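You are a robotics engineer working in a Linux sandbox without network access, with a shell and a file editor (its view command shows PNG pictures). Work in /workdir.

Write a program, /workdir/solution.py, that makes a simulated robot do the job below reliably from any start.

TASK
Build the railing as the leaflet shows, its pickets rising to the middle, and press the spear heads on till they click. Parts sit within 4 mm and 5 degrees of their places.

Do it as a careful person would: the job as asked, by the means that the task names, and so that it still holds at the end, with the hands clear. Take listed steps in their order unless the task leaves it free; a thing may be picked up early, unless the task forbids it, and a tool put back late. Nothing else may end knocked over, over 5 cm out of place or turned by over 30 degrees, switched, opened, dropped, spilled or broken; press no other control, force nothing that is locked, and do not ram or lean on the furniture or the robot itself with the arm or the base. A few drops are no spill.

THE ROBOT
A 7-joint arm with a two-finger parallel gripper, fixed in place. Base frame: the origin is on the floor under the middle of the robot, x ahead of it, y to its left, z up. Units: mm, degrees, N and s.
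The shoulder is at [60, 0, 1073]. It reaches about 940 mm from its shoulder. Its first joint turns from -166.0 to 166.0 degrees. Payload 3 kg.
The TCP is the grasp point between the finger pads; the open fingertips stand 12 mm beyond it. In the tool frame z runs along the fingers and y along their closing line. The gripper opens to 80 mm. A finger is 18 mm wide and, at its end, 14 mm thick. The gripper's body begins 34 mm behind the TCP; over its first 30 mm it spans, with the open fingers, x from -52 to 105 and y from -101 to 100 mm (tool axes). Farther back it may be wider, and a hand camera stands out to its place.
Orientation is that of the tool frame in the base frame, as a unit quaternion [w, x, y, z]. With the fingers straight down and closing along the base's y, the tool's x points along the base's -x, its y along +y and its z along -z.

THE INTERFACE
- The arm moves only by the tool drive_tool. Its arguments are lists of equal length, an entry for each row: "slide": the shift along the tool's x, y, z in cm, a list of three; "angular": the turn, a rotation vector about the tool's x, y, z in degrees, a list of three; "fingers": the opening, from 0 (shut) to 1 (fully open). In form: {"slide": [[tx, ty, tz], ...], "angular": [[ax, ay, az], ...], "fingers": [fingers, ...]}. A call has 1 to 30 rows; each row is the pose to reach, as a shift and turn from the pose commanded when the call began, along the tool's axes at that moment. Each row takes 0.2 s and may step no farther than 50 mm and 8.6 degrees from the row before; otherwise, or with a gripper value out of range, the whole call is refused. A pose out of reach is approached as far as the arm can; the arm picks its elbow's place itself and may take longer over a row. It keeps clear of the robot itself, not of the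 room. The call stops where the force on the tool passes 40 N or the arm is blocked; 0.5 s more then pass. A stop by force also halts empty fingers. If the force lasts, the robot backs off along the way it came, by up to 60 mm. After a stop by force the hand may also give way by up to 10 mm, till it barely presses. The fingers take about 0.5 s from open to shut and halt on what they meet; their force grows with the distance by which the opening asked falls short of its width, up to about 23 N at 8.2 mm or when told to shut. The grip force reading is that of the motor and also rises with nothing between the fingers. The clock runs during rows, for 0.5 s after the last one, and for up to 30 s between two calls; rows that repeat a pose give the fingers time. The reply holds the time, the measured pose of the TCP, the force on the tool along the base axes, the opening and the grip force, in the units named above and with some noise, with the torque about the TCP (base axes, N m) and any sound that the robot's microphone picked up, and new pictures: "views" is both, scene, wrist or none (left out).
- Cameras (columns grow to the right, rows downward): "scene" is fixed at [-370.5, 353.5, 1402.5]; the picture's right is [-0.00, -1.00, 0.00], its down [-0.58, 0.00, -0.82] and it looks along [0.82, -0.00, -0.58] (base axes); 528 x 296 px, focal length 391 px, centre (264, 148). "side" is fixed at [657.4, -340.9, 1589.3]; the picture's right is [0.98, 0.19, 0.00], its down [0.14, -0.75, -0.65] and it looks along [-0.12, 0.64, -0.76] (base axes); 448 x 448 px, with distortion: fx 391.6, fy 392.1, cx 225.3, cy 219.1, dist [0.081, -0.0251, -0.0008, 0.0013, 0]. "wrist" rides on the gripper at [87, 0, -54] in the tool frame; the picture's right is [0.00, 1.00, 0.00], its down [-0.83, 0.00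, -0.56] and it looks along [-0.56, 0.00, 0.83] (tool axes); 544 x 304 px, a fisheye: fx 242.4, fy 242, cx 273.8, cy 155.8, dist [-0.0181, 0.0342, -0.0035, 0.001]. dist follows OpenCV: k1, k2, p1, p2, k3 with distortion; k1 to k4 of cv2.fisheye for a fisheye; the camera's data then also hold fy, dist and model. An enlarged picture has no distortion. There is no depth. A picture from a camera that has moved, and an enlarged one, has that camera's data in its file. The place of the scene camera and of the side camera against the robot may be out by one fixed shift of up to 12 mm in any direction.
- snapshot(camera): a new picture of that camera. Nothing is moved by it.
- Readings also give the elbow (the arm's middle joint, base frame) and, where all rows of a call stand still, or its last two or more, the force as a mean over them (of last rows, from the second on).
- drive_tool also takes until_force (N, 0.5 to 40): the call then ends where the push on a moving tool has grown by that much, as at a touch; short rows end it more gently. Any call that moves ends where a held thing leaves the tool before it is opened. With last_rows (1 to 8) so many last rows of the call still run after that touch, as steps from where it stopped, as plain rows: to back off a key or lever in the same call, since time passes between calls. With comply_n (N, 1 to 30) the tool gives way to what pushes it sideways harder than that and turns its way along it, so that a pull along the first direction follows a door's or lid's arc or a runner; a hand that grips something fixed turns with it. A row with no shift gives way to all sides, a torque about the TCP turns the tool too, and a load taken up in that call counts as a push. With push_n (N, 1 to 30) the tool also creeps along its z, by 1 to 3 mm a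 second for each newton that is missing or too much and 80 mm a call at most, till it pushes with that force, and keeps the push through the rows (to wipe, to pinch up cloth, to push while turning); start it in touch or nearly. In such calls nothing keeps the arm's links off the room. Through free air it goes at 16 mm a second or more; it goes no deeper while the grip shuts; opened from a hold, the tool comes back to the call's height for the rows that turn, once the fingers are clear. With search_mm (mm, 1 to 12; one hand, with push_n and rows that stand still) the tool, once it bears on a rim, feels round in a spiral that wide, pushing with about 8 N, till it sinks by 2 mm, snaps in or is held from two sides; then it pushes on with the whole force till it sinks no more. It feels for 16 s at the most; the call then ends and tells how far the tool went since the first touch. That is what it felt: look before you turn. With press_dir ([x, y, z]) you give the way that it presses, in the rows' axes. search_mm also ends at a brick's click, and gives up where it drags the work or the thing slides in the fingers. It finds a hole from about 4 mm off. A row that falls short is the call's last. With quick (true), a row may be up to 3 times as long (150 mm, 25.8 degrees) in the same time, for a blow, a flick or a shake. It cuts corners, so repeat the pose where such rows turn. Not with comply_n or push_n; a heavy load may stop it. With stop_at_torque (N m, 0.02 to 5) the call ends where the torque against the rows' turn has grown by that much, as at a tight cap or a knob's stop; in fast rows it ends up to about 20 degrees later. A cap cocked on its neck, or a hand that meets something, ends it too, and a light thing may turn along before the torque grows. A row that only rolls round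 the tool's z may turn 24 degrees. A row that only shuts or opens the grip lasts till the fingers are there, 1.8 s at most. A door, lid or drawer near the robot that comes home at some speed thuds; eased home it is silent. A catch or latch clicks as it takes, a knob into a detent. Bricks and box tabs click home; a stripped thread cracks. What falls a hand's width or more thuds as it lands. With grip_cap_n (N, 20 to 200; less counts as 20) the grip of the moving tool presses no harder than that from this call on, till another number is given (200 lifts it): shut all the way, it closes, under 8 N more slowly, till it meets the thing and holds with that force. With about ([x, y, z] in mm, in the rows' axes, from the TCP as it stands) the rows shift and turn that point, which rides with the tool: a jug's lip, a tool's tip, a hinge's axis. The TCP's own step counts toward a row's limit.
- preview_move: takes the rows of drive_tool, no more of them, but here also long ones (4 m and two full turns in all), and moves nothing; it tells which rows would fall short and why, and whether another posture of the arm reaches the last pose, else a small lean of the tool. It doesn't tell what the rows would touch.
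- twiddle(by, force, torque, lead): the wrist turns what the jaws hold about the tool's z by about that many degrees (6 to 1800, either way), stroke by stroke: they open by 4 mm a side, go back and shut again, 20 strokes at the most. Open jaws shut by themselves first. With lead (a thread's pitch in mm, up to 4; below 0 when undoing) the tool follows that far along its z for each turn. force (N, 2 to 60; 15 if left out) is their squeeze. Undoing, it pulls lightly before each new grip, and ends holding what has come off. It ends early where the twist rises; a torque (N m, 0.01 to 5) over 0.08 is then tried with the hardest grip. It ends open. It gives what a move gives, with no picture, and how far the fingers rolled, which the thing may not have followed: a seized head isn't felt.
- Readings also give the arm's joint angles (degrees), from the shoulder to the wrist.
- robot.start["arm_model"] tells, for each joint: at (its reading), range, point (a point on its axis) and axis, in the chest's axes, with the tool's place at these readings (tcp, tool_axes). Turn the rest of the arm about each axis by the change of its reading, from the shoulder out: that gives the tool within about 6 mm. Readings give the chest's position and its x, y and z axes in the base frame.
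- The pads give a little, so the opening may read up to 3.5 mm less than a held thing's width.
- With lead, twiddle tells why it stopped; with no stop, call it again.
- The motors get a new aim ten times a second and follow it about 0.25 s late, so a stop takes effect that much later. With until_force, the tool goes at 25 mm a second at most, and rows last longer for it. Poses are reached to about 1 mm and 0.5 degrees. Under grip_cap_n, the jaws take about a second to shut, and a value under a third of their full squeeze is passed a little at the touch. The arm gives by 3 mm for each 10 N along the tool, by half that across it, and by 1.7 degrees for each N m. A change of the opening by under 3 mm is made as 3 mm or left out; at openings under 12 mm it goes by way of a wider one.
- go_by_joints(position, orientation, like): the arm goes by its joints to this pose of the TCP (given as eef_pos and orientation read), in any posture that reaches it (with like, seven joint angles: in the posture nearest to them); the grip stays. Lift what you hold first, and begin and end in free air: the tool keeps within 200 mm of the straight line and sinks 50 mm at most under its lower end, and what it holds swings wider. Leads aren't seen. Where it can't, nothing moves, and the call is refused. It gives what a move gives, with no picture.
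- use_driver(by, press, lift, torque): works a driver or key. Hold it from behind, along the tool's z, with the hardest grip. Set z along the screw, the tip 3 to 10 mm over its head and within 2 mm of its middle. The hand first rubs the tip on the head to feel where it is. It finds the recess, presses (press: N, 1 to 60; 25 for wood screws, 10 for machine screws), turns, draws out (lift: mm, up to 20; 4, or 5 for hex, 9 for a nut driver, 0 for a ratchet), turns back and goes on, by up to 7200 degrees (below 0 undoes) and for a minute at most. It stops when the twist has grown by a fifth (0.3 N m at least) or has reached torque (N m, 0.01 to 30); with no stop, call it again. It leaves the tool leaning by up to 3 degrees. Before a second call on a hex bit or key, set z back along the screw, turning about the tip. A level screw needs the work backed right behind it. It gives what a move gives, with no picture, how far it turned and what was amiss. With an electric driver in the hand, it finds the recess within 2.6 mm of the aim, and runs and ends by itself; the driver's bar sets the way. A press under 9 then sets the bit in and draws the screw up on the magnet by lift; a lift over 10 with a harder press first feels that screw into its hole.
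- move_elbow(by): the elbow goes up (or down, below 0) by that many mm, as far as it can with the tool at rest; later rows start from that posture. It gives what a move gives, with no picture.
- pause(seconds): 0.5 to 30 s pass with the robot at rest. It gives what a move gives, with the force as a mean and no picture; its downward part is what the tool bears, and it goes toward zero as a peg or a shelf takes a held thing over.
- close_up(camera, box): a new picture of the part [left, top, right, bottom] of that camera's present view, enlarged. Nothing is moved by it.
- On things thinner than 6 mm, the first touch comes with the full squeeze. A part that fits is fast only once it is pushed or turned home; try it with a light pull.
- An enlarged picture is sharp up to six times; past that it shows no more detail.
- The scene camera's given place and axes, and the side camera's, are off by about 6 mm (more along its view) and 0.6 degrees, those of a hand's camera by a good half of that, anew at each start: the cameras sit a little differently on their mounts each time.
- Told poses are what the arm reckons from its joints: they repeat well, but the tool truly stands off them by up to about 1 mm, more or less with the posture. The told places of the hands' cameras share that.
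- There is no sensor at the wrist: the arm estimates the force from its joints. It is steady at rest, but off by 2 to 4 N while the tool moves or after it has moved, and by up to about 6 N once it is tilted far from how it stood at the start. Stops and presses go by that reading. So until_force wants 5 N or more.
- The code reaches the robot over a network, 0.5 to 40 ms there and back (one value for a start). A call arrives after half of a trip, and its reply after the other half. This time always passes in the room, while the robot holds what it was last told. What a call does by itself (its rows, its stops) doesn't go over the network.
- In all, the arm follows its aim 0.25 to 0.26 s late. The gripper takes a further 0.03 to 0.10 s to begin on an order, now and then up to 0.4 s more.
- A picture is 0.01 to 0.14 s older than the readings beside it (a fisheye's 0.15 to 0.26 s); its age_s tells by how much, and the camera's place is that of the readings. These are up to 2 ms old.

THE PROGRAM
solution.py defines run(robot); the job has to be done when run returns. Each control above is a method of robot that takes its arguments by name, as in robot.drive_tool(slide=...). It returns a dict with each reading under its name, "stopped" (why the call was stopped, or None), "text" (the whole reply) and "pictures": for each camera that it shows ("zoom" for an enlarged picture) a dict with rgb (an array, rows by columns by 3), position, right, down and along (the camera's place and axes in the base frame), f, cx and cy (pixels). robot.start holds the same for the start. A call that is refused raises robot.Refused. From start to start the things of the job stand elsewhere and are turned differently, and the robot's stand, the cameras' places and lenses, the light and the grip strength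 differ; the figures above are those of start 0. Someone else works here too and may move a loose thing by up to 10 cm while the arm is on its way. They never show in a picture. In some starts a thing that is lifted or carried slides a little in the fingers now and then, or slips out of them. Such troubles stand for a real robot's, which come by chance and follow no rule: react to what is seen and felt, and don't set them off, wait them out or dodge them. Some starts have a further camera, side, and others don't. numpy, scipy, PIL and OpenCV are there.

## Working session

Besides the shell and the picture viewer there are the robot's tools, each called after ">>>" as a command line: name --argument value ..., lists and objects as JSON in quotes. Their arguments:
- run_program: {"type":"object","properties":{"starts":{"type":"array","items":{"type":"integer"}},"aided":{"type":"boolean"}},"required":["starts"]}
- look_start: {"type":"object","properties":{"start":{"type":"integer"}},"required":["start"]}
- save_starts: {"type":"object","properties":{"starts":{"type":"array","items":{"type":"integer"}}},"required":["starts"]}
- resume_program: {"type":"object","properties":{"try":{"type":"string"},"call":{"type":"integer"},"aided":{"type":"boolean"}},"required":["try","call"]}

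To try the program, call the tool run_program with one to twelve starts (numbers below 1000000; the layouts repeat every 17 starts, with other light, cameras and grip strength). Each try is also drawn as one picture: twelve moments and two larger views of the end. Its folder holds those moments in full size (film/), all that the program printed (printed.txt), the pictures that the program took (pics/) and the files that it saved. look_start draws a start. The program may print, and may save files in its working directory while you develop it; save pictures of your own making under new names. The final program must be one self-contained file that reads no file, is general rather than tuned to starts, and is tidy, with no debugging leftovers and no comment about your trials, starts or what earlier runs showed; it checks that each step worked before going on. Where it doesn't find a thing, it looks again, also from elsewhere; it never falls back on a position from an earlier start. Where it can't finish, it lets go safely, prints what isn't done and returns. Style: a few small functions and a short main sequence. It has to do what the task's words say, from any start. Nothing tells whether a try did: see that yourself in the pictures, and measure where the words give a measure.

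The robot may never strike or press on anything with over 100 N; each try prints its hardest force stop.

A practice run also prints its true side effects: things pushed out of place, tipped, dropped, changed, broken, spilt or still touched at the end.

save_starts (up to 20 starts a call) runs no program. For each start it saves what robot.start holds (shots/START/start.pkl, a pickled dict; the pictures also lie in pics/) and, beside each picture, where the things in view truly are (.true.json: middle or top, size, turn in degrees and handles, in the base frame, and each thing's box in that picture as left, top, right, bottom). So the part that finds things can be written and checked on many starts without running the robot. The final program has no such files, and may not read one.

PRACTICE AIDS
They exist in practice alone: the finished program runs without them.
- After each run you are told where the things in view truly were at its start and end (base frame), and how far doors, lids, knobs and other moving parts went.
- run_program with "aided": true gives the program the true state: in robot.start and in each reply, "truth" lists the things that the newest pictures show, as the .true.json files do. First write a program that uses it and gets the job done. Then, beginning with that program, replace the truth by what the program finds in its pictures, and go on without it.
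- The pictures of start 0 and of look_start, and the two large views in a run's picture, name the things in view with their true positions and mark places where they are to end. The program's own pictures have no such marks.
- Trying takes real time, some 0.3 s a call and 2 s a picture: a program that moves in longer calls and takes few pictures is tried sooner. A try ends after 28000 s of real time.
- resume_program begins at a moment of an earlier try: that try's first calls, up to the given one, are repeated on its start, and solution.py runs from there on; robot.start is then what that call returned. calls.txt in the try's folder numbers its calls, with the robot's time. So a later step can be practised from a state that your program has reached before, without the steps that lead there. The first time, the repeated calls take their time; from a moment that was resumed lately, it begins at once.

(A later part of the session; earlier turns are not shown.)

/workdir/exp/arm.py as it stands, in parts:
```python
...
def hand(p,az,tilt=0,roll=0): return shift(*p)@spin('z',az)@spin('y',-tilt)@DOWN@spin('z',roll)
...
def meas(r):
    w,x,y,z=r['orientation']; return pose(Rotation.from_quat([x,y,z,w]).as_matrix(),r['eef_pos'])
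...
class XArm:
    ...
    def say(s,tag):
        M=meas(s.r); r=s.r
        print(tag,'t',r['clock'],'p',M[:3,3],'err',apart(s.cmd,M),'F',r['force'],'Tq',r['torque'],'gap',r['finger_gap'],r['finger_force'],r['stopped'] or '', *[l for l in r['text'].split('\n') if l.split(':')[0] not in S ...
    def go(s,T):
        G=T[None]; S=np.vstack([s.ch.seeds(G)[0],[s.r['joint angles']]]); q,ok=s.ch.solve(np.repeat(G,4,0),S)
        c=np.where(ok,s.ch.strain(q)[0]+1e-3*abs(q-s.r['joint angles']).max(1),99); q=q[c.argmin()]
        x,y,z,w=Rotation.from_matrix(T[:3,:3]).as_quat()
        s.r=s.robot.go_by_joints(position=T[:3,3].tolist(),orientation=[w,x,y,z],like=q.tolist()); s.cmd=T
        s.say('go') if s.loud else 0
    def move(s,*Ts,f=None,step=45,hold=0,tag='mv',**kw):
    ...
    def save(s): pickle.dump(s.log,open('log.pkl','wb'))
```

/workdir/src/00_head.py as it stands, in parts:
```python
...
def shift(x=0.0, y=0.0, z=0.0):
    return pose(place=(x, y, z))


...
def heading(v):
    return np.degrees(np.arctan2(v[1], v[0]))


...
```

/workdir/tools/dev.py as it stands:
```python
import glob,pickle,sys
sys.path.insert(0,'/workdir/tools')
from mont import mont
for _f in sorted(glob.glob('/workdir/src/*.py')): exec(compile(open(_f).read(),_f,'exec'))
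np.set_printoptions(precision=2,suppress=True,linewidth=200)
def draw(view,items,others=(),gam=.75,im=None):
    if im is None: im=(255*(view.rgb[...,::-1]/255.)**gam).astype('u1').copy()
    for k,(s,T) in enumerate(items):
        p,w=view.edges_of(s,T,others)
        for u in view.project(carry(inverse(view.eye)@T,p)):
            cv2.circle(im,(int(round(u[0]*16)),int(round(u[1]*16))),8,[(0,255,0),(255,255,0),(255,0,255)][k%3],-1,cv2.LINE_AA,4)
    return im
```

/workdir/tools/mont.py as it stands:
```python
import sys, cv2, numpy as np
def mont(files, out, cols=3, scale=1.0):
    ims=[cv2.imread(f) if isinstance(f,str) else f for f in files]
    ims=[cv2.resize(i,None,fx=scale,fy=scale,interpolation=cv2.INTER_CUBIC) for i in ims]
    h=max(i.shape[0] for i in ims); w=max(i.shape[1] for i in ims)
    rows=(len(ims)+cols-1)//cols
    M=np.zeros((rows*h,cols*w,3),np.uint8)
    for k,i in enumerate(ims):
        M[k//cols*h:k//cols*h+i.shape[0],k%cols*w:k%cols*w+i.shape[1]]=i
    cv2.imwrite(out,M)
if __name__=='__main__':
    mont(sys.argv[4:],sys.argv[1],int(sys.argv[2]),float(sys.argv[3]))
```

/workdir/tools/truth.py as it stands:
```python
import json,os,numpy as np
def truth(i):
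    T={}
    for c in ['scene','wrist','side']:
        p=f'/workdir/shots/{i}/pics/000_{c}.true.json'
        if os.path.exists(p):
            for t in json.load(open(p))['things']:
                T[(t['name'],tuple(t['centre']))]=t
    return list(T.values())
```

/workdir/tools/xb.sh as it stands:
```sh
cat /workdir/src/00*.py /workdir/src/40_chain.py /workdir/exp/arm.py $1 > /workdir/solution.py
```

View /workdir/tmp/a.png

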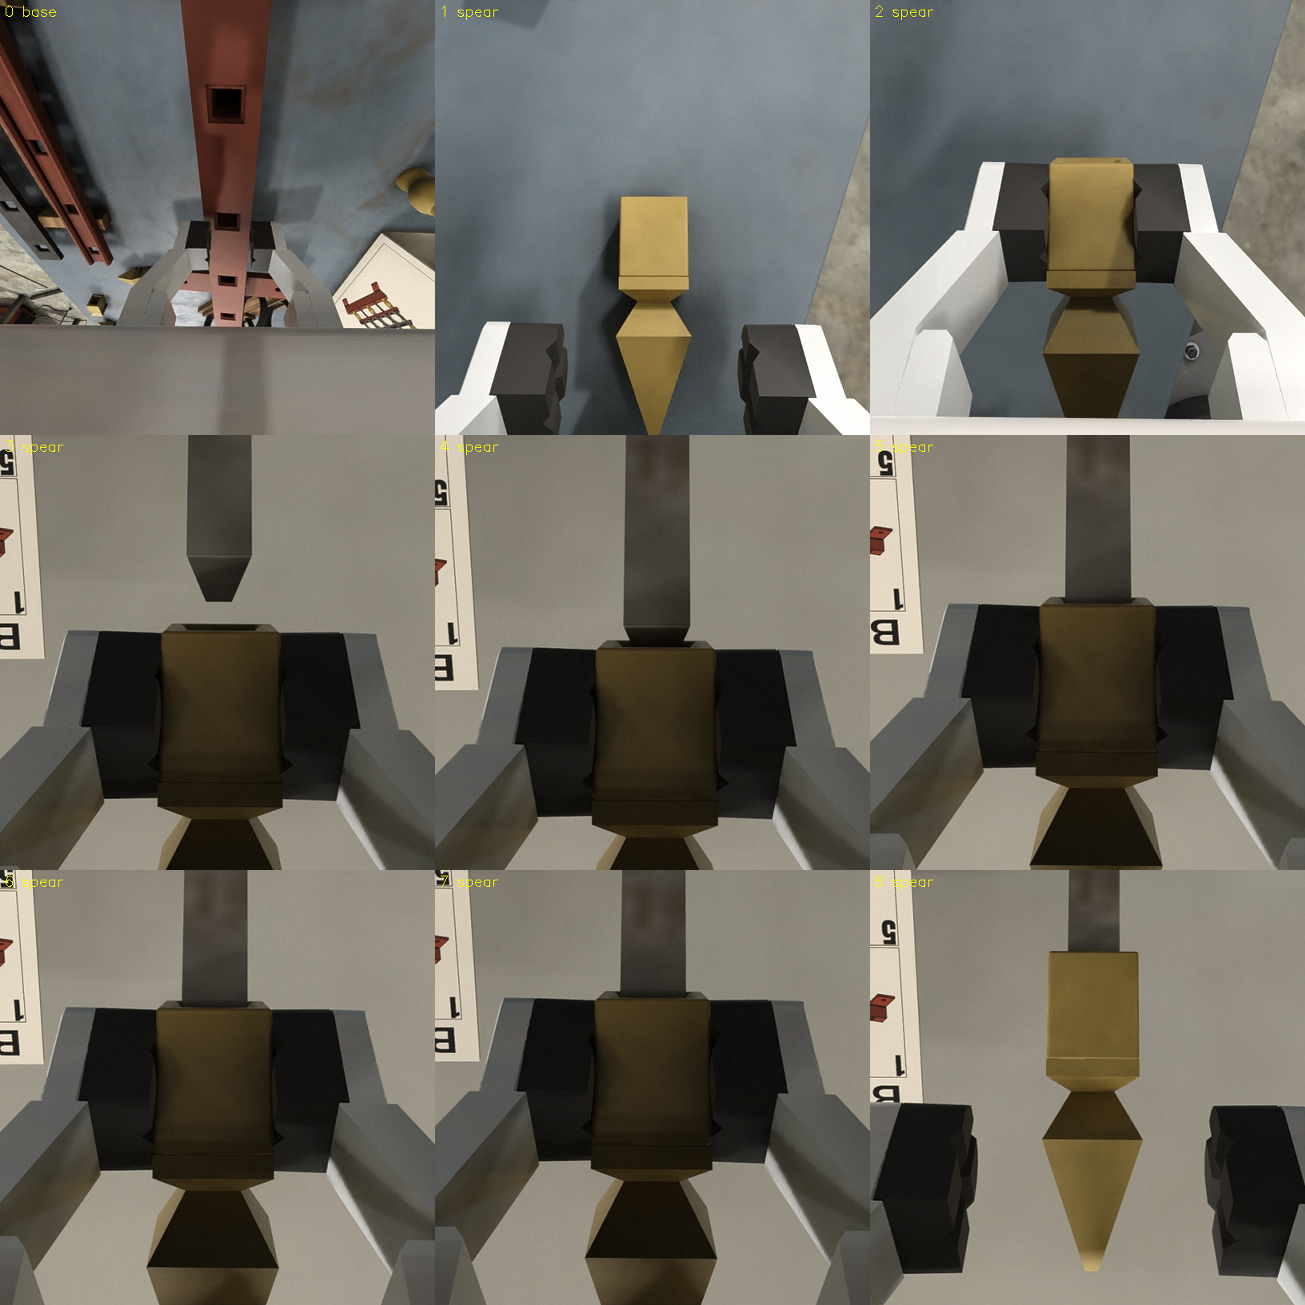

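```bash
cd /workdir && cat exp/map.py tools/ortho.py; rm -f tmp/a.png; python tools/mont.py tmp/a.png 3 1.0 $(for i in 0 1 2 3 4 5 6 7 8 9 10 11 12 13 14 15 16; do echo shots/$i/pics/000_scene.png; done); python - <<'EOF'
import pickle,numpy as np
import sys; sys.path.insert(0,'tools')
from truth import truth
for i in range(17):
    s=pickle.load(open(f'shots/{i}/start.pkl','rb')); p=s['pictures']['scene']
    T=truth(i); b=[t for t in T if t['name']=='bottom rail'][0]
    c=np.array(b['centre']); az=np.degrees(np.arctan2(c[1],c[0]-60))
    print(i,s['eef_pos'],np.round(s['orientation'],2),'scene',np.round(p['position']),np.round(p['along'],2),list(s['pictures']),'base r',round(np.hypot(c[0]-60,c[1])),'az',round(az),'rel',round((b['turn']-az+90)%180-90) if 'turn' in b else b.keys())
EOF
```

```text
exec(open('/workdir/tools/dev.py').read())
import time
st=pickle.load(open('shots/0/start.pkl','rb')); ch=Chain(st)
print(ch.tools(np.array([[44.3, 27.0, -46.5, 133.3, 37.2, 33.3, -6.5],[67.4, 98.8, -111.2, 122.9, 86.1, 112.5, 118.5]]))[:,:3,3])
DOWN=pose(np.diag([-1.,1,-1]))
def hand(p,az,tilt,roll=0): return shift(*p)@spin('z',az)@spin('y',-tilt)@DOWN@spin('z',roll)
for name,z,tilt,roll in [('horizontal cam up',930,90,180),('80 cam up',930,78,180),('45 cam down',900,45,0),('45 cam up',900,45,180),('45 cam up low',780,45,180),('vertical',1000,0,0),('vertical low',750,0,0)]:
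    print(name); rs=range(400,921,40); azs=range(-150,151,15) if tilt else [0]
    G=np.array([hand((60+r,0,z),az,tilt,roll) for r in rs for az in azs]); t=time.time()
    S=ch.seeds(G); q,ok=ch.solve(np.repeat(G,3,0),S.reshape(-1,7))
    c=np.where(ok,ch.strain(q)[0],99).reshape(-1,3); b=c.argmin(1); q=q.reshape(-1,3,7)[np.arange(len(G)),b]; ok=c.min(1)<99
    lw=np.where(ok,ch.leeway(q),-1).reshape(len(rs),-1); b=b.reshape(len(rs),-1)
    print('   ',''.join(f'{a:5d}' for a in azs),round(time.time()-t,2))
    for r,l,bb in zip(rs,lw,b): print(r,''.join(f'{int(x):4d}{"n+-"[k]}' if x>=0 else '    .' for x,k in zip(l,bb)),end='\n' if tilt else ' ')
import sys,pickle,cv2,numpy as np
sys.path.insert(0,'/workdir/tools')
from mont import mont
def ortho(p,o,u,v,ru,rv,s=6,grid=10):
    a,b=np.meshgrid(np.arange(ru[0],ru[1],1/s),np.arange(rv[1],rv[0],-1/s))
    P=np.array(o)+a[...,None]*u+b[...,None]*v
    d=(P-p['position'])@np.array([p['right'],p['down'],p['along']]).T
    im=cv2.remap(p['rgb'][...,::-1],(d[...,0]/d[...,2]*p['f']+p['cx']-.5).astype('f4'),(d[...,1]/d[...,2]*p['f']+p['cy']-.5).astype('f4'),cv2.INTER_CUBIC)
    im=(255*(im/255.)**.7).astype('u1')
    for x in range(int(np.ceil(ru[0]/grid))*grid,int(ru[1]),grid):
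        X=int((x-ru[0])*s); cv2.putText(im,str(x),(X+2,12),0,.4,(0,255,255),1)
        for y in range(int(np.ceil(rv[0]/grid))*grid,int(rv[1]),grid):
            Y=int((rv[1]-y)*s); cv2.drawMarker(im,(X,Y),(0,255,0),0,5); cv2.putText(im,str(y),(2,Y-2),0,.4,(0,255,255),1)
    return im
def uv(yaw): y=np.radians(yaw); return np.array([np.cos(y),np.sin(y),0]),np.array([-np.sin(y),np.cos(y),0])
Z=np.array([0,0,1.])
0 [425.2, -20.2, 1014.1] [0. 0. 1. 0.] scene [-370.  354. 1402.] [ 0.82 -0.   -0.58] ['scene', 'wrist', 'side'] base r 540 az 43 rel dict_keys(['name', 'centre', 'size', 'yaw', 'tilt', 'foot_top_z', 'box'])
1 [144.1, 491.0, 1083.9] [0. 0. 1. 0.] scene [ 551. -644. 2256.] [ 0.04  0.59 -0.8 ] ['scene', 'wrist', 'side'] base r 668 az 45 rel dict_keys(['name', 'centre', 'size', 'yaw', 'tilt', 'foot_top_z', 'box'])
2 [132.8, 437.3, 1053.7] [0. 0. 1. 0.] scene [ 618. -139. 1672.] [-0.07  0.59 -0.8 ] ['scene', 'wrist', 'side'] base r 733 az 49 rel dict_keys(['name', 'centre', 'size', 'yaw', 'tilt', 'foot_top_z', 'box'])
3 [403.4, 237.9, 1046.6] [ 0.  0.  1. -0.] scene [-694.  911. 1561.] [ 0.76 -0.36 -0.54] ['scene', 'wrist', 'side'] base r 595 az 55 rel dict_keys(['name', 'centre', 'size', 'yaw', 'tilt', 'foot_top_z', 'box'])
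4 [454.3, 170.6, 1026.2] [0. 0. 1. 0.] scene [-179.  514. 1632.] [ 0.61 -0.06 -0.79] ['scene', 'wrist', 'side'] base r 587 az 56 rel dict_keys(['name', 'centre', 'size', 'yaw', 'tilt', 'foot_top_z', 'box'])
5 [38.9, 503.9, 1104.1] [0. 0. 1. 0.] scene [ 722. -384. 1408.] [-0.15  0.81 -0.57] ['scene', 'wrist', 'side'] base r 675 az 45 rel dict_keys(['name', 'centre', 'size', 'yaw', 'tilt', 'foot_top_z', 'box'])
6 [90.2, 363.6, 1067.3] [0. 0. 1. 0.] scene [ 498. -260. 1616.] [-0.09  0.64 -0.77] ['scene', 'wrist', 'side'] base r 700 az 55 rel dict_keys(['name', 'centre', 'size', 'yaw', 'tilt', 'foot_top_z', 'box'])
7 [188.2, 433.9, 1054.2] [ 0. -0.  1.  0.] scene [ 326. -728. 1611.] [ 0.13  0.83 -0.54] ['scene', 'wrist', 'side'] base r 645 az 45 rel dict_keys(['name', 'centre', 'size', 'yaw', 'tilt', 'foot_top_z', 'box'])
8 [7.3, 414.1, 1031.8] [0. 0. 1. 0.] scene [ 471. -344. 1616.] [-0.05  0.73 -0.68] ['scene', 'wrist', 'side'] base r 589 az 56 rel dict_keys(['name', 'centre', 'size', 'yaw', 'tilt', 'foot_top_z', 'box'])
9 [389.1, 290.1, 1020.3] [0. 0. 1. 0.] scene [ 253. -511. 1488.] [ 0.41  0.62 -0.67] ['scene', 'wrist', 'side'] base r 548 az 17 rel dict_keys(['name', 'centre', 'size', 'yaw', 'tilt', 'foot_top_z', 'box'])
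10 [372.0, -167.4, 1075.2] [-0. -0.  1.  0.] scene [   6.  805. 1899.] [ 0.46 -0.48 -0.75] ['scene', 'wrist', 'side'] base r 672 az 4 rel dict_keys(['name', 'centre', 'size', 'yaw', 'tilt', 'foot_top_z', 'box'])
11 [398.6, 130.0, 1055.7] [0. 0. 1. 0.] scene [-247.  579. 1420.] [ 0.77 -0.15 -0.62] ['scene', 'wrist', 'side'] base r 766 az 49 rel dict_keys(['name', 'centre', 'size', 'yaw', 'tilt', 'foot_top_z', 'box'])
12 [446.7, 230.0, 1048.8] [0. 0. 1. 0.] scene [-404.  468. 1883.] [ 0.63 -0.01 -0.78] ['scene', 'wrist', 'side'] base r 674 az 46 rel dict_keys(['name', 'centre', 'size', 'yaw', 'tilt', 'foot_top_z', 'box'])
13 [128.9, 389.5, 1033.6] [0. 0. 1. 0.] scene [ 846. -259. 1628.] [-0.32  0.59 -0.74] ['scene', 'wrist', 'side'] base r 711 az 49 rel dict_keys(['name', 'centre', 'size', 'yaw', 'tilt', 'foot_top_z', 'box'])
14 [348.9, 337.1, 1102.2] [0. 0. 1. 0.] scene [-266.  408. 1552.] [ 0.62  0.08 -0.78] ['scene', 'wrist', 'side'] base r 723 az 59 rel dict_keys(['name', 'centre', 'size', 'yaw', 'tilt', 'foot_top_z', 'box'])
15 [434.8, 3.8, 1023.0] [0. 0. 1. 0.] scene [ 281. -586. 1546.] [ 0.42  0.51 -0.75] ['scene', 'wrist', 'side'] base r 580 az 0 rel dict_keys(['name', 'centre', 'size', 'yaw', 'tilt', 'foot_top_z', 'box'])
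16 [382.5, -41.7, 1057.9] [0. 0. 1. 0.] scene [ 357. -667. 1639.] [ 0.31  0.56 -0.77] ['scene', 'wrist', 'side'] base r 593 az 7 rel dict_keys(['name', 'centre', 'size', 'yaw', 'tilt', 'foot_top_z', 'box'])
```

View /workdir/tmp/a.png

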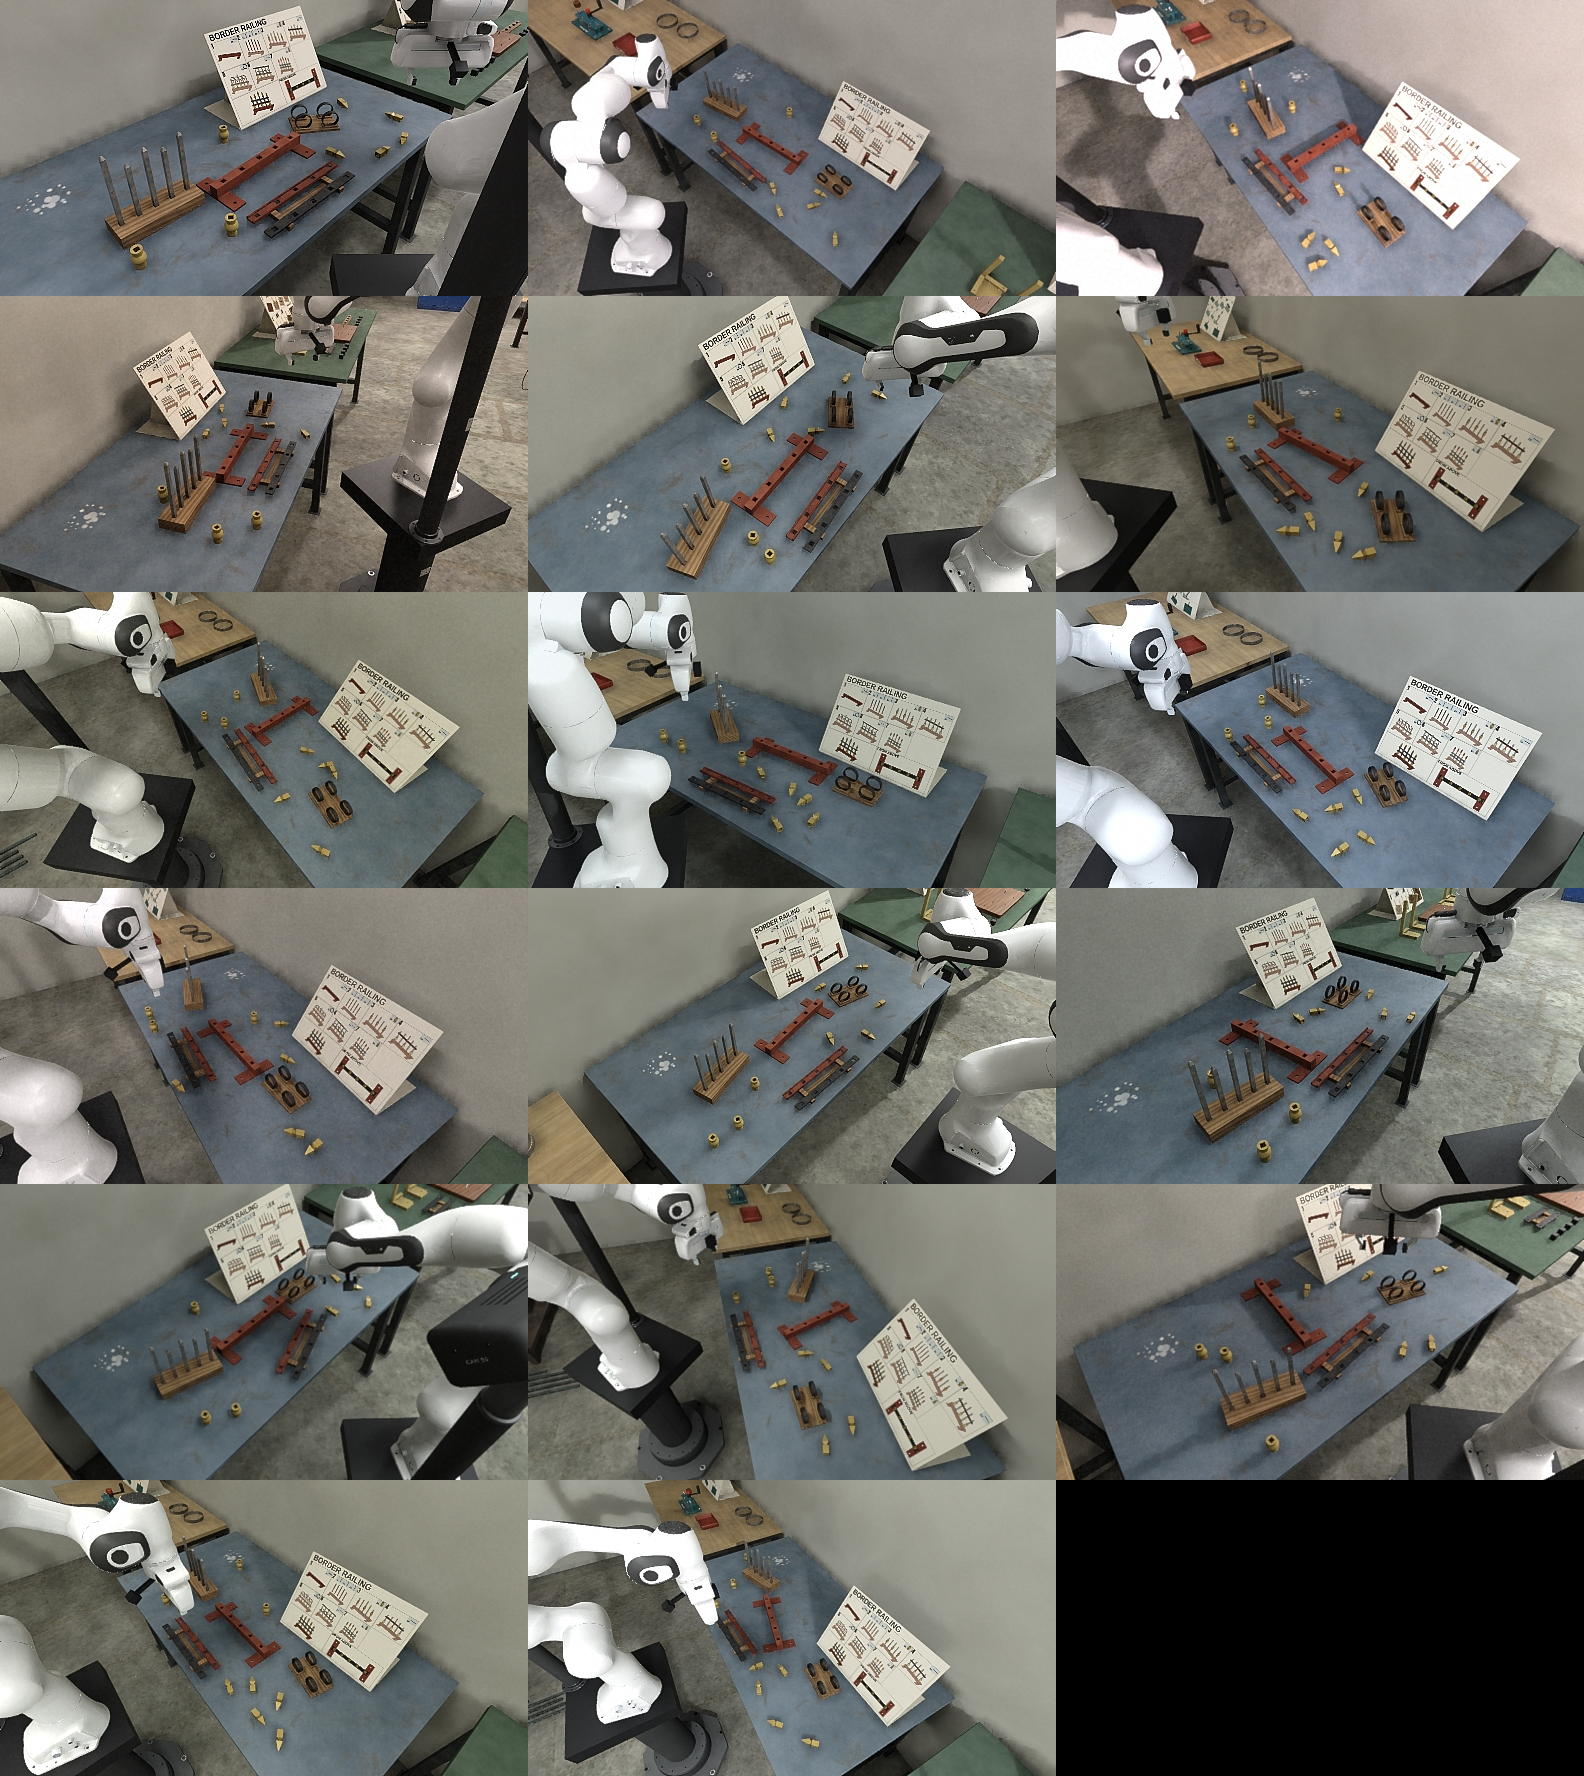

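```bash
cd /workdir && python - <<'EOF'
import pickle,numpy as np
import sys; sys.path.insert(0,'tools')
from truth import truth
def pol(c): return (round(np.hypot(c[0]-60,c[1])),round(np.degrees(np.arctan2(c[1],c[0]-60))))
for i in list(range(20))+[1002,50011]:
    s=pickle.load(open(f'shots/{i}/start.pkl','rb')); P=s['pictures']
    T=truth(i); b=[t for t in T if t['name']=='bottom rail'][0]
    A=np.array([pol(t['centre']) for t in T])
    print(i,'tcp',pol(s['eef_pos']),'scene',pol(P['scene']['position']),round(P['scene']['position'][2]),'side',(pol(P['side']['position']),round(P['side']['position'][2])) if 'side' in P else None,'base',pol(b['centre']),round((b['yaw']-pol(b['centre'])[1]+90)%180-90),'az',A[:,1].min(),A[:,1].max(),'r',A[:,0].min(),A[:,0].max(), P['scene']['rgb'].shape, round(P['scene']['f']))
EOF
rm -f tmp/a.png; python tools/mont.py tmp/a.png 4 0.8 $(for i in 0 2 3 6 10 11 12 13 ; do echo shots/$i/pics/000_side.png; done)
```

```text
0 tcp (366, -3) scene (557, 141) 1402 side ((688, -30), 1589) base (540, 43) -86 az -6 83 r 345 706 (296, 528, 3) 391
1 tcp (498, 80) scene (810, -53) 2256 side ((546, -26), 1615) base (668, 45) -85 az 16 78 r 461 868 (296, 528, 3) 407
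2 tcp (443, 81) scene (575, -14) 1672 side ((926, -42), 2231) base (733, 49) -4 az 17 85 r 473 855 (296, 528, 3) 290
3 tcp (418, 35) scene (1183, 130) 1561 side ((851, -14), 1392) base (595, 55) 84 az 20 91 r 435 805 (296, 528, 3) 407
4 tcp (430, 23) scene (567, 115) 1632 side ((934, 142), 2194) base (587, 56) 83 az 9 85 r 395 761 (296, 528, 3) 338
5 tcp (504, 92) scene (766, -30) 1408 side ((1303, -51), 1783) base (675, 45) -75 az 14 75 r 471 892 (296, 528, 3) 320
6 tcp (365, 85) scene (510, -31) 1616 side ((852, -55), 2226) base (700, 55) -8 az 12 82 r 416 869 (296, 528, 3) 269
7 tcp (452, 74) scene (775, -70) 1611 side ((1509, -82), 2079) base (645, 45) -87 az 17 90 r 356 818 (296, 528, 3) 407
8 tcp (417, 97) scene (536, -40) 1616 side ((1203, -36), 2124) base (589, 56) 75 az 28 89 r 443 879 (296, 528, 3) 331
9 tcp (439, 41) scene (546, -69) 1488 side ((1094, 58), 1488) base (548, 17) 75 az -15 58 r 404 859 (296, 528, 3) 280
10 tcp (354, -28) scene (807, 94) 1899 side ((1006, -41), 1591) base (672, 4) -89 az -25 47 r 442 822 (296, 528, 3) 407
11 tcp (363, 21) scene (656, 118) 1420 side ((613, -17), 1658) base (766, 49) -6 az 10 78 r 497 846 (296, 528, 3) 336
12 tcp (450, 31) scene (659, 135) 1883 side ((968, 92), 2008) base (674, 46) 89 az 5 81 r 474 884 (296, 528, 3) 407
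13 tcp (396, 80) scene (828, -18) 1628 side ((989, -52), 2256) base (711, 49) 12 az 11 81 r 377 846 (296, 528, 3) 288
14 tcp (444, 49) scene (522, 129) 1552 side ((1141, -43), 2051) base (723, 59) -18 az 18 96 r 440 836 (296, 528, 3) 331
15 tcp (375, 1) scene (626, -69) 1546 side ((590, 72), 1547) base (580, 0) -90 az -33 38 r 364 884 (296, 528, 3) 265
16 tcp (325, -7) scene (730, -66) 1639 side ((1291, 51), 1880) base (593, 7) 69 az -29 40 r 388 883 (296, 528, 3) 257
17 tcp (446, 64) scene (855, -26) 1464 side ((1613, -68), 2173) base (540, 43) -86 az -6 83 r 345 706 (296, 528, 3) 269
18 tcp (353, 17) scene (702, -12) 1696 side ((1210, -39), 2107) base (668, 45) -85 az 16 78 r 461 868 (296, 528, 3) 252
19 tcp (344, 26) scene (623, 126) 1603 side ((665, -16), 1626) base (733, 49) -4 az 17 85 r 473 855 (296, 528, 3) 349
1002 tcp (485, 5) scene (688, -90) 1422 side ((812, 86), 1423) base (593, 7) 69 az -29 40 r 388 883 (296, 528, 3) 322
50011 tcp (432, 30) scene (600, 125) 1526 side ((1076, 148), 2005) base (723, 59) -18 az 18 96 r 440 836 (296, 528, 3) 299
```

View /workdir/tmp/a.png

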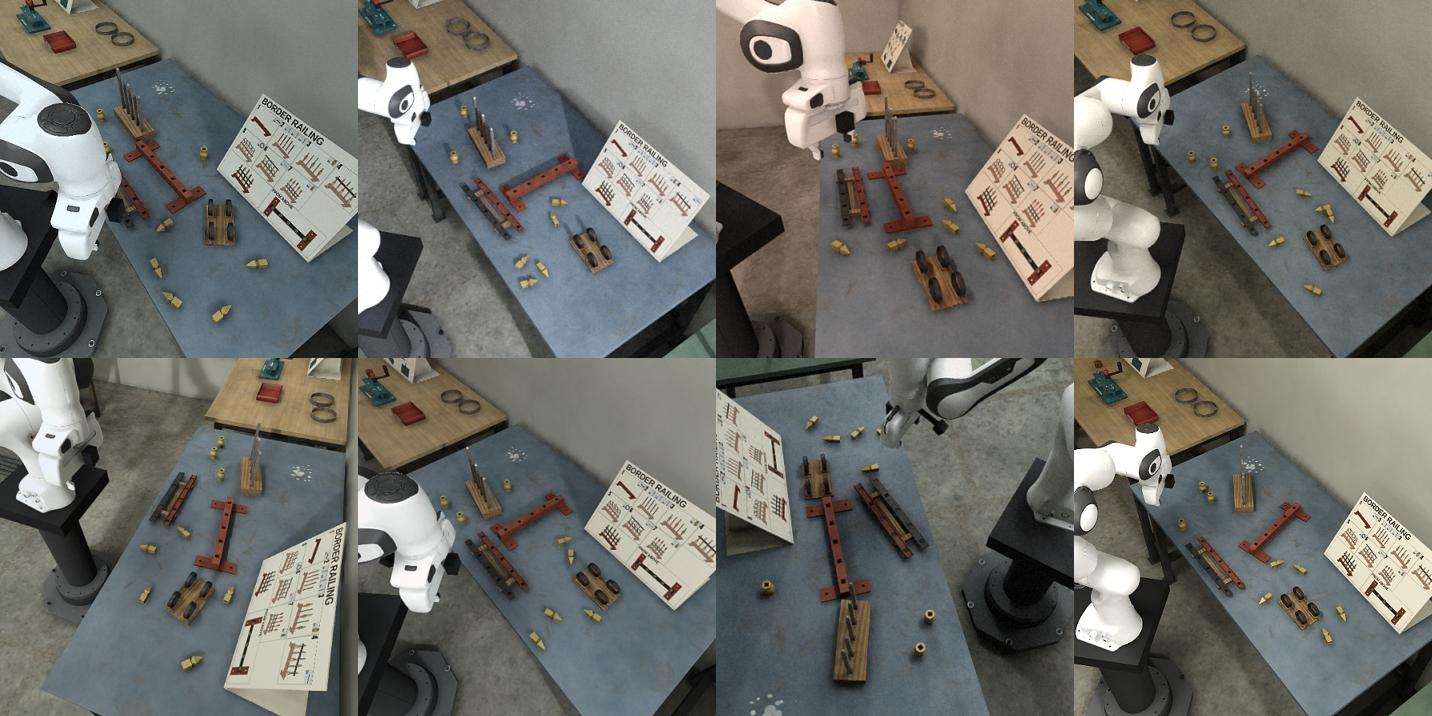

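```bash
cd /workdir && python - <<'EOF'
import pickle,numpy as np
import sys; sys.path.insert(0,'tools')
from truth import truth
def pol(c): return (round(np.hypot(c[0]-60,c[1])),round(np.degrees(np.arctan2(c[1],c[0]-60))))
for i in list(range(20))+[1002,50011]:
    s=pickle.load(open(f'shots/{i}/start.pkl','rb')); p=s['pictures']['scene']
    T=truth(i); b=[t for t in T if t['name']=='bottom rail'][0]; A=np.array([pol(t['centre']) for t in T])
    c=np.array(p['position'])+np.array(p['along'])*(740-p['position'][2])/p['along'][2]
    print(i,pol(c),pol(b['centre']),A[:,1].min()-pol(c)[1],A[:,1].max()-pol(c)[1])
print(s['arm_model']['range'])
EOF
cat > exp/e5.py <<'EOF'
def run(robot):
    a=XArm(robot); p=robot.start['pictures']['scene']
    c=np.array(p['position'])+np.array(p['along'])*(740-p['position'][2])/p['along'][2]; az0=heading(c-[60,0,0])
    def shot(tag,box=[149,0,399,250]):
        r=robot.close_up(camera='wrist',box=box); a.log.append((tag,meas(a.r),r['pictures']['zoom'],r.get('truth')))
    def at(r,az,z): return [60+r*np.cos(np.radians(az)),r*np.sin(np.radians(az)),z]
    a.move(f=0,hold=2,tag='shut'); a.move(shift(0,0,1200-a.cmd[2,3])@a.cmd,f=1)
    for d in (-36,-18,0,18,36):
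        a.go(hand(at(420,az0+d,1220),az0+d)); a.say('near'); shot('near')
    for d in (28,9,-9,-28):
        a.go(hand(at(640,az0+d,1230),az0+d,38,180)); a.say('far'); shot('far')
    a.save()
EOF
bash tools/xb.sh exp/e5.py
```

```text
0 (618, 35) (540, 43) -41 48
1 (739, 40) (668, 45) -24 38
2 (729, 49) (733, 49) -32 36
3 (551, 42) (595, 55) -22 49
4 (637, 45) (587, 56) -36 40
5 (739, 49) (675, 45) -35 26
6 (577, 54) (700, 55) -42 28
7 (790, 53) (645, 45) -36 37
8 (685, 60) (589, 56) -32 29
9 (679, 15) (548, 17) -30 43
10 (661, 5) (672, 4) -30 42
11 (672, 38) (766, 49) -28 40
12 (646, 44) (674, 46) -39 37
13 (598, 48) (711, 49) -37 33
14 (579, 57) (723, 59) -39 39
15 (675, -3) (580, 0) -30 41
16 (666, -1) (593, 7) -28 41
17 (569, 41) (540, 43) -47 42
18 (711, 40) (668, 45) -24 38
19 (711, 49) (733, 49) -32 36
1002 (670, -1) (593, 7) -28 41
50011 (610, 54) (723, 59) -36 42
[[-164.0, 164.0], [-99.0, 99.0], [-164.0, 164.0], [6.0, 174.0], [-164.0, 164.0], [-33.0, 179.0], [-209.0, 119.0]]
```

>>> run_program --starts '[17,18,19,20,21,22,23,24,25,26,27,28]' --aided true

```text
start 17: the program ran to its end; ended at 20 s after 20 calls; force stops 0; side effects: none; picture: runs/009_start17/film.png
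truly, at the start (base frame, mm): bottom rail middle [452.0, 371.0, 759.0], turned -43.0 degrees; short picket middle [247.0, 634.0, 830.0], turned -47.0 degrees; medium picket middle [333.0, 541.0, 840.0], turned -47.0 degrees; long picket middle [219.0, 665.0, 850.0], turned -47.0 degrees; medium picket middle [276.0, 603.0, 840.0], turned -47.0 degrees; short picket middle [304.0, 572.0, 830.0], turned -47.0 degrees; cast collar middle [223.0, 429.0, 765.0], turned -176.0 degrees; cast collar middle [582.0, 475.0, 765.0], turned 114.0 degrees; cast collar middle [137.0, 608.0, 765.0], turned -45.0 degrees; channel rail middle [347.0, 280.0, 759.0], turned -47.0 degrees; flat rail middle [306.0, 242.0, 756.0], turned -47.0 degrees; iron ring middle [639.0, 238.0, 774.0], turned -81.0 degrees; iron ring middle [694.0, 247.0, 774.0], turned -81.0 degrees; iron ring middle [652.0, 155.0, 774.0], turned -81.0 degrees; iron ring middle [707.0, 164.0, 774.0], turned -81.0 degrees; spear head middle [575.0, -51.0, 749.0], turned -25.0 degrees
truly, at the end (base frame, mm): bottom rail middle [452.0, 371.0, 759.0], turned -43.0 degrees; short picket middle [247.0, 634.0, 830.0], turned -47.0 degrees; medium picket middle [333.0, 541.0, 840.0], turned -47.0 degrees; long picket middle [219.0, 665.0, 850.0], turned -47.0 degrees; medium picket middle [276.0, 603.0, 840.0], turned -47.0 degrees; short picket middle [304.0, 572.0, 830.0], turned -47.0 degrees; cast collar middle [223.0, 429.0, 765.0], turned -176.0 degrees; cast collar middle [582.0, 475.0, 765.0], turned 114.0 degrees; cast collar middle [137.0, 608.0, 765.0], turned -45.0 degrees; channel rail middle [347.0, 280.0, 759.0], turned -47.0 degrees; flat rail middle [306.0, 242.0, 756.0], turned -47.0 degrees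; iron ring middle [639.0, 238.0, 774.0], turned -81.0 degrees; iron ring middle [694.0, 247.0, 774.0], turned -81.0 degrees; iron ring middle [652.0, 155.0, 774.0], turned -81.0 degrees; iron ring middle [707.0, 164.0, 774.0], turned -81.0 degrees; spear head middle [575.0, -51.0, 749.0], turned -25.0 degrees
shut t 1.6 p [ 255.5  400.8 1033.8] err [ 0.   0.1 -0.1  0.   0.   0. ] F [0.0, -0.1, 0.0] Tq [0.01, 0.01, 0.01] gap 0.0 34.2  mean force: [0.0, 0.0, 0.0]
near t 5.4 p [ 477.9   38.6 1219.9] err [ 0.32 -0.53  0.1   0.01 -0.11  0.08] F [0.4, 1.1, -0.7] Tq [-0.12, -0.09, -0.04] gap 80.0 0.0 
near t 6.5 p [ 445.2  167.2 1219.9] err [0.08 0.84 0.1  0.22 0.05 0.17] F [-0.3, -0.5, -0.5] Tq [0.0, -0.34, -0.19] gap 80.0 0.1 
near t 7.8 p [ 375.   278.4 1219.6] err [-0.39  0.89  0.4   0.07  0.15 -0.12] F [0.1, -1.1, 0.2] Tq [0.26, -0.15, -0.07] gap 80.0 0.0 
near t 9.4 p [ 274.1  361.7 1219.8] err [-0.32  0.2   0.2   0.26  0.01  0.27] F [-0.4, -0.4, -1.3] Tq [0.11, -0.06, -0.16] gap 80.0 0.1 
near t 10.8 p [ 151.   409.9 1219.9] err [ 0.12  0.98  0.1   0.14 -0.18 -0.06] F [0.4, -1.4, -1.8] Tq [0.11, -0.04, -0.28] gap 80.0 0.1 
far t 15.8 p [ 285.4  599.  1229.5] err [-0.3  -0.33  0.4   0.02  0.08  0.13] F [-0.5, 0.5, -0.1] Tq [-0.32, -0.08, -0.19] gap 80.0 0.0 
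far t 17.0 p [ 468.8  492.4 1229.4] err [-0.38  0.56  0.46  0.31 -0.05  0.14] F [-0.9, 0.2, 0.4] Tq [-0.2, -0.15, -0.31] gap 80.0 0.1 
far t 18.6 p [ 600.8  341.7 1230.2] err [-0.11  0.71 -0.34 -0.03  0.06  0.15] F [0.2, 1.8, 0.7] Tq [-0.33, -0.13, -0.17] gap 80.0 0.0 
far t 20.0 p [ 682.8  147.6 1230.2] err [ 0.16  0.19 -0.13  0.07 -0.16  0.26] F [0.4, 1.5, 0.4] Tq [-0.31, 0.12, -0.15] gap 80.0 0.0

start 18: the program ran to its end; ended at 19 s after 20 calls; force stops 0; side effects: none; picture: runs/009_start18/film.png
truly, at the start (base frame, mm): bottom rail middle [536.0, 469.0, 759.0], turned -40.0 degrees; short picket middle [284.0, 752.0, 830.0], turned -36.0 degrees; medium picket middle [386.0, 678.0, 840.0], turned -36.0 degrees; long picket middle [250.0, 777.0, 850.0], turned -36.0 degrees; medium picket middle [318.0, 727.0, 840.0], turned -36.0 degrees; short picket middle [352.0, 703.0, 830.0], turned -36.0 degrees; cast collar middle [191.0, 638.0, 765.0], turned -50.0 degrees; cast collar middle [276.0, 532.0, 765.0], turned 115.0 degrees; cast collar middle [631.0, 654.0, 765.0], turned -116.0 degrees; channel rail middle [400.0, 390.0, 759.0], turned -48.0 degrees; flat rail middle [358.0, 352.0, 756.0], turned -48.0 degrees; iron ring middle [744.0, 267.0, 774.0], turned -46.0 degrees; iron ring middle [785.0, 306.0, 774.0], turned -46.0 degrees; iron ring middle [803.0, 207.0, 774.0], turned -46.0 degrees; iron ring middle [843.0, 246.0, 774.0], turned -46.0 degrees; spear head middle [732.0, 204.0, 749.0], turned 145.0 degrees
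truly, at the end (base frame, mm): bottom rail middle [536.0, 469.0, 759.0], turned -40.0 degrees; short picket middle [284.0, 752.0, 830.0], turned -36.0 degrees; medium picket middle [386.0, 678.0, 840.0], turned -36.0 degrees; long picket middle [250.0, 777.0, 850.0], turned -36.0 degrees; medium picket middle [318.0, 727.0, 840.0], turned -36.0 degrees; short picket middle [352.0, 703.0, 830.0], turned -36.0 degrees; cast collar middle [191.0, 638.0, 765.0], turned -50.0 degrees; cast collar middle [276.0, 532.0, 765.0], turned 115.0 degrees; cast collar middle [631.0, 654.0, 765.0], turned -116.0 degrees; channel rail middle [400.0, 390.0, 759.0], turned -48.0 degrees; flat rail middle [358.0, 352.0, 756.0], turned -48.0 degrees; iron ring middle [744.0, 267.0, 774.0], turned -46.0 degrees; iron ring middle [785.0, 306.0, 774.0], turned -46.0 degrees; iron ring middle [803.0, 207.0, 774.0], turned -46.0 degrees; iron ring middle [843.0, 246.0, 774.0], turned -46.0 degrees; spear head middle [732.0, 204.0, 749.0], turned 145.0 degrees
shut t 1.6 p [ 398.4  100.2 1065.4] err [ 0.   -0.1   0.    0.    0.    0.11] F [0.0, 0.0, 0.0] Tq [-0.01, 0.0, -0.01] gap 0.0 31.3  mean force: [-0.01, -0.01, 0.01]
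near t 3.9 p [ 478.7   32.6 1219.9] err [ 0.03 -0.11  0.1  -0.23  0.11 -0.12] F [0.1, -0.3, -0.4] Tq [0.04, -0.02, -0.06] gap 79.8 0.1 
near t 5.0 p [ 447.7  161.  1220.3] err [ 0.2   0.62 -0.3   0.11  0.02  0.09] F [-0.1, -1.4, 0.1] Tq [0.09, -0.1, -0.07] gap 79.8 0.1 
near t 6.1 p [ 379.1  272.9 1220. ] err [0.12 0.52 0.   0.32 0.12 0.08] F [0.5, -1.3, 0.0] Tq [0.08, -0.02, -0.01] gap 79.8 0.0 
near t 7.6 p [ 279.3  357.8 1220. ] err [ 0.34  0.21  0.    0.21 -0.14  0.16] F [1.3, -1.1, -0.4] Tq [0.11, 0.17, -0.02] gap 79.8 0.0 
near t 9.1 p [ 157.9  408.9 1220. ] err [-0.46  0.51  0.   -0.11 -0.23 -0.05] F [-0.3, -1.4, 0.1] Tq [0.12, -0.05, 0.07] gap 79.8 0.0 
far t 14.0 p [ 295.2  595.7 1230.2] err [ 0.48  0.14  0.12  0.04  0.15 -0.04] F [-1.0, -2.2, 0.7] Tq [0.02, -0.16, -0.02] gap 79.8 0.2 
far t 15.3 p [ 476.5  486.2 1229.8] err [0.04 0.57 0.28 0.14 0.11 0.12] F [-1.1, 0.2, -1.0] Tq [-0.15, -0.15, -0.04] gap 79.8 0.1 
far t 17.4 p [ 604.6  335.7 1229.9] err [-0.26 -2.05 -0.08  0.11 -0.02 -0.04] F [-0.1, -0.3, 1.3] Tq [-0.05, 0.07, 0.09] gap 79.8 0.0 
far t 19.0 p [ 684.8  138.1 1230.1] err [-0.03  0.03 -0.15  0.12 -0.05  0.24] F [-0.2, 0.8, 0.8] Tq [-0.17, -0.03, -0.05] gap 79.8 0.0

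start 19: the program ran to its end; ended at 21 s after 20 calls; force stops 0; side effects: none; picture: runs/009_start19/film.png
truly, at the start (base frame, mm): bottom rail middle [544.0, 551.0, 759.0], turned 45.0 degrees; short picket middle [256.0, 716.0, 830.0], turned -53.0 degrees; medium picket middle [332.0, 616.0, 840.0], turned -53.0 degrees; long picket middle [231.0, 750.0, 850.0], turned -53.0 degrees; medium picket middle [281.0, 683.0, 840.0], turned -53.0 degrees; short picket middle [307.0, 649.0, 830.0], turned -53.0 degrees; cast collar middle [384.0, 745.0, 765.0], turned 14.0 degrees; cast collar middle [174.0, 589.0, 765.0], turned -109.0 degrees; cast collar middle [137.0, 852.0, 765.0], turned 158.0 degrees; channel rail middle [401.0, 404.0, 759.0], turned -41.0 degrees; flat rail middle [364.0, 362.0, 756.0], turned -41.0 degrees; iron ring middle [720.0, 289.0, 774.0], turned -48.0 degrees; iron ring middle [761.0, 326.0, 774.0], turned -48.0 degrees; iron ring middle [775.0, 226.0, 774.0], turned -48.0 degrees; iron ring middle [817.0, 263.0, 774.0], turned -48.0 degrees; spear head middle [618.0, 168.0, 749.0], turned 136.0 degrees
truly, at the end (base frame, mm): bottom rail middle [544.0, 551.0, 759.0], turned 45.0 degrees; short picket middle [256.0, 716.0, 830.0], turned -53.0 degrees; medium picket middle [332.0, 616.0, 840.0], turned -53.0 degrees; long picket middle [231.0, 750.0, 850.0], turned -53.0 degrees; medium picket middle [281.0, 683.0, 840.0], turned -53.0 degrees; short picket middle [307.0, 649.0, 830.0], turned -53.0 degrees; cast collar middle [384.0, 745.0, 765.0], turned 14.0 degrees; cast collar middle [174.0, 589.0, 765.0], turned -109.0 degrees; cast collar middle [137.0, 852.0, 765.0], turned 158.0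 degrees; channel rail middle [401.0, 404.0, 759.0], turned -41.0 degrees; flat rail middle [364.0, 362.0, 756.0], turned -41.0 degrees; iron ring middle [720.0, 289.0, 774.0], turned -48.0 degrees; iron ring middle [761.0, 326.0, 774.0], turned -48.0 degrees; iron ring middle [775.0, 226.0, 774.0], turned -48.0 degrees; iron ring middle [817.0, 263.0, 774.0], turned -48.0 degrees; spear head middle [618.0, 168.0, 749.0], turned 136.0 degrees
shut t 1.6 p [ 369.7  150.  1091.5] err [ 0.1  -0.1   0.1   0.    0.11  0.11] F [0.1, 0.2, 0.2] Tq [0.0, 0.02, -0.01] gap 0.0 24.6  mean force: [0.05, 0.13, 0.09]
near t 4.2 p [ 469.5   95.7 1219.7] err [-0.53 -0.2   0.3   0.23  0.03  0.08] F [-0.7, 1.7, 1.0] Tq [-0.36, -0.13, 0.18] gap 80.1 0.0 
near t 6.0 p [ 420.   216.6 1220.3] err [-0.14 -1.08 -0.3   0.03 -0.11  0.33] F [0.6, 1.1, 0.0] Tq [-0.32, 0.02, 0.16] gap 80.1 0.0 
near t 7.1 p [ 334.5  317.1 1220. ] err [ 0.59 -0.46  0.    0.1   0.05 -0.  ] F [1.4, 1.2, 1.8] Tq [-0.24, 0.24, 0.2] gap 80.1 0.0 
near t 8.6 p [ 223.1  386.3 1220. ] err [ 0.68 -0.52  0.    0.25  0.03  0.02] F [-0.2, 0.4, 0.2] Tq [-0.11, -0.23, 0.02] gap 80.1 0.2 
near t 10.6 p [  95.7  418.2 1220.1] err [ 0.28 -0.44 -0.1  -0.16  0.17 -0.04] F [0.3, -0.5, 0.8] Tq [0.01, -0.13, 0.04] gap 80.1 0.1 
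far t 16.3 p [ 201.6  624.2 1229.6] err [-0.2  -0.42  0.35  0.19 -0.07  0.04] F [0.1, 0.4, 0.1] Tq [-0.17, -0.15, 0.17] gap 80.1 0.2 
far t 17.4 p [ 398.5  543.4 1229.9] err [ 0.1   1.13  0.21  0.25 -0.21 -0.07] F [0.8, 0.2, -1.6] Tq [-0.15, -0.18, 0.18] gap 80.1 0.0 
far t 18.8 p [ 549.3  412.5 1229.7] err [-0.2   0.55  0.22  0.12 -0.02  0.13] F [0.4, -1.6, 0.0] Tq [-0.04, -0.2, 0.41] gap 80.1 0.0 
far t 21.0 p [ 655.9  232.5 1230.4] err [-0.03 -1.48 -0.53  0.04 -0.13  0.  ] F [-1.2, 1.2, 0.2] Tq [-0.18, -0.17, 0.22] gap 80.1 0.1

start 20: the program ran to its end; ended at 21 s after 20 calls; force stops 0; side effects: none; picture: runs/009_start20/film.png
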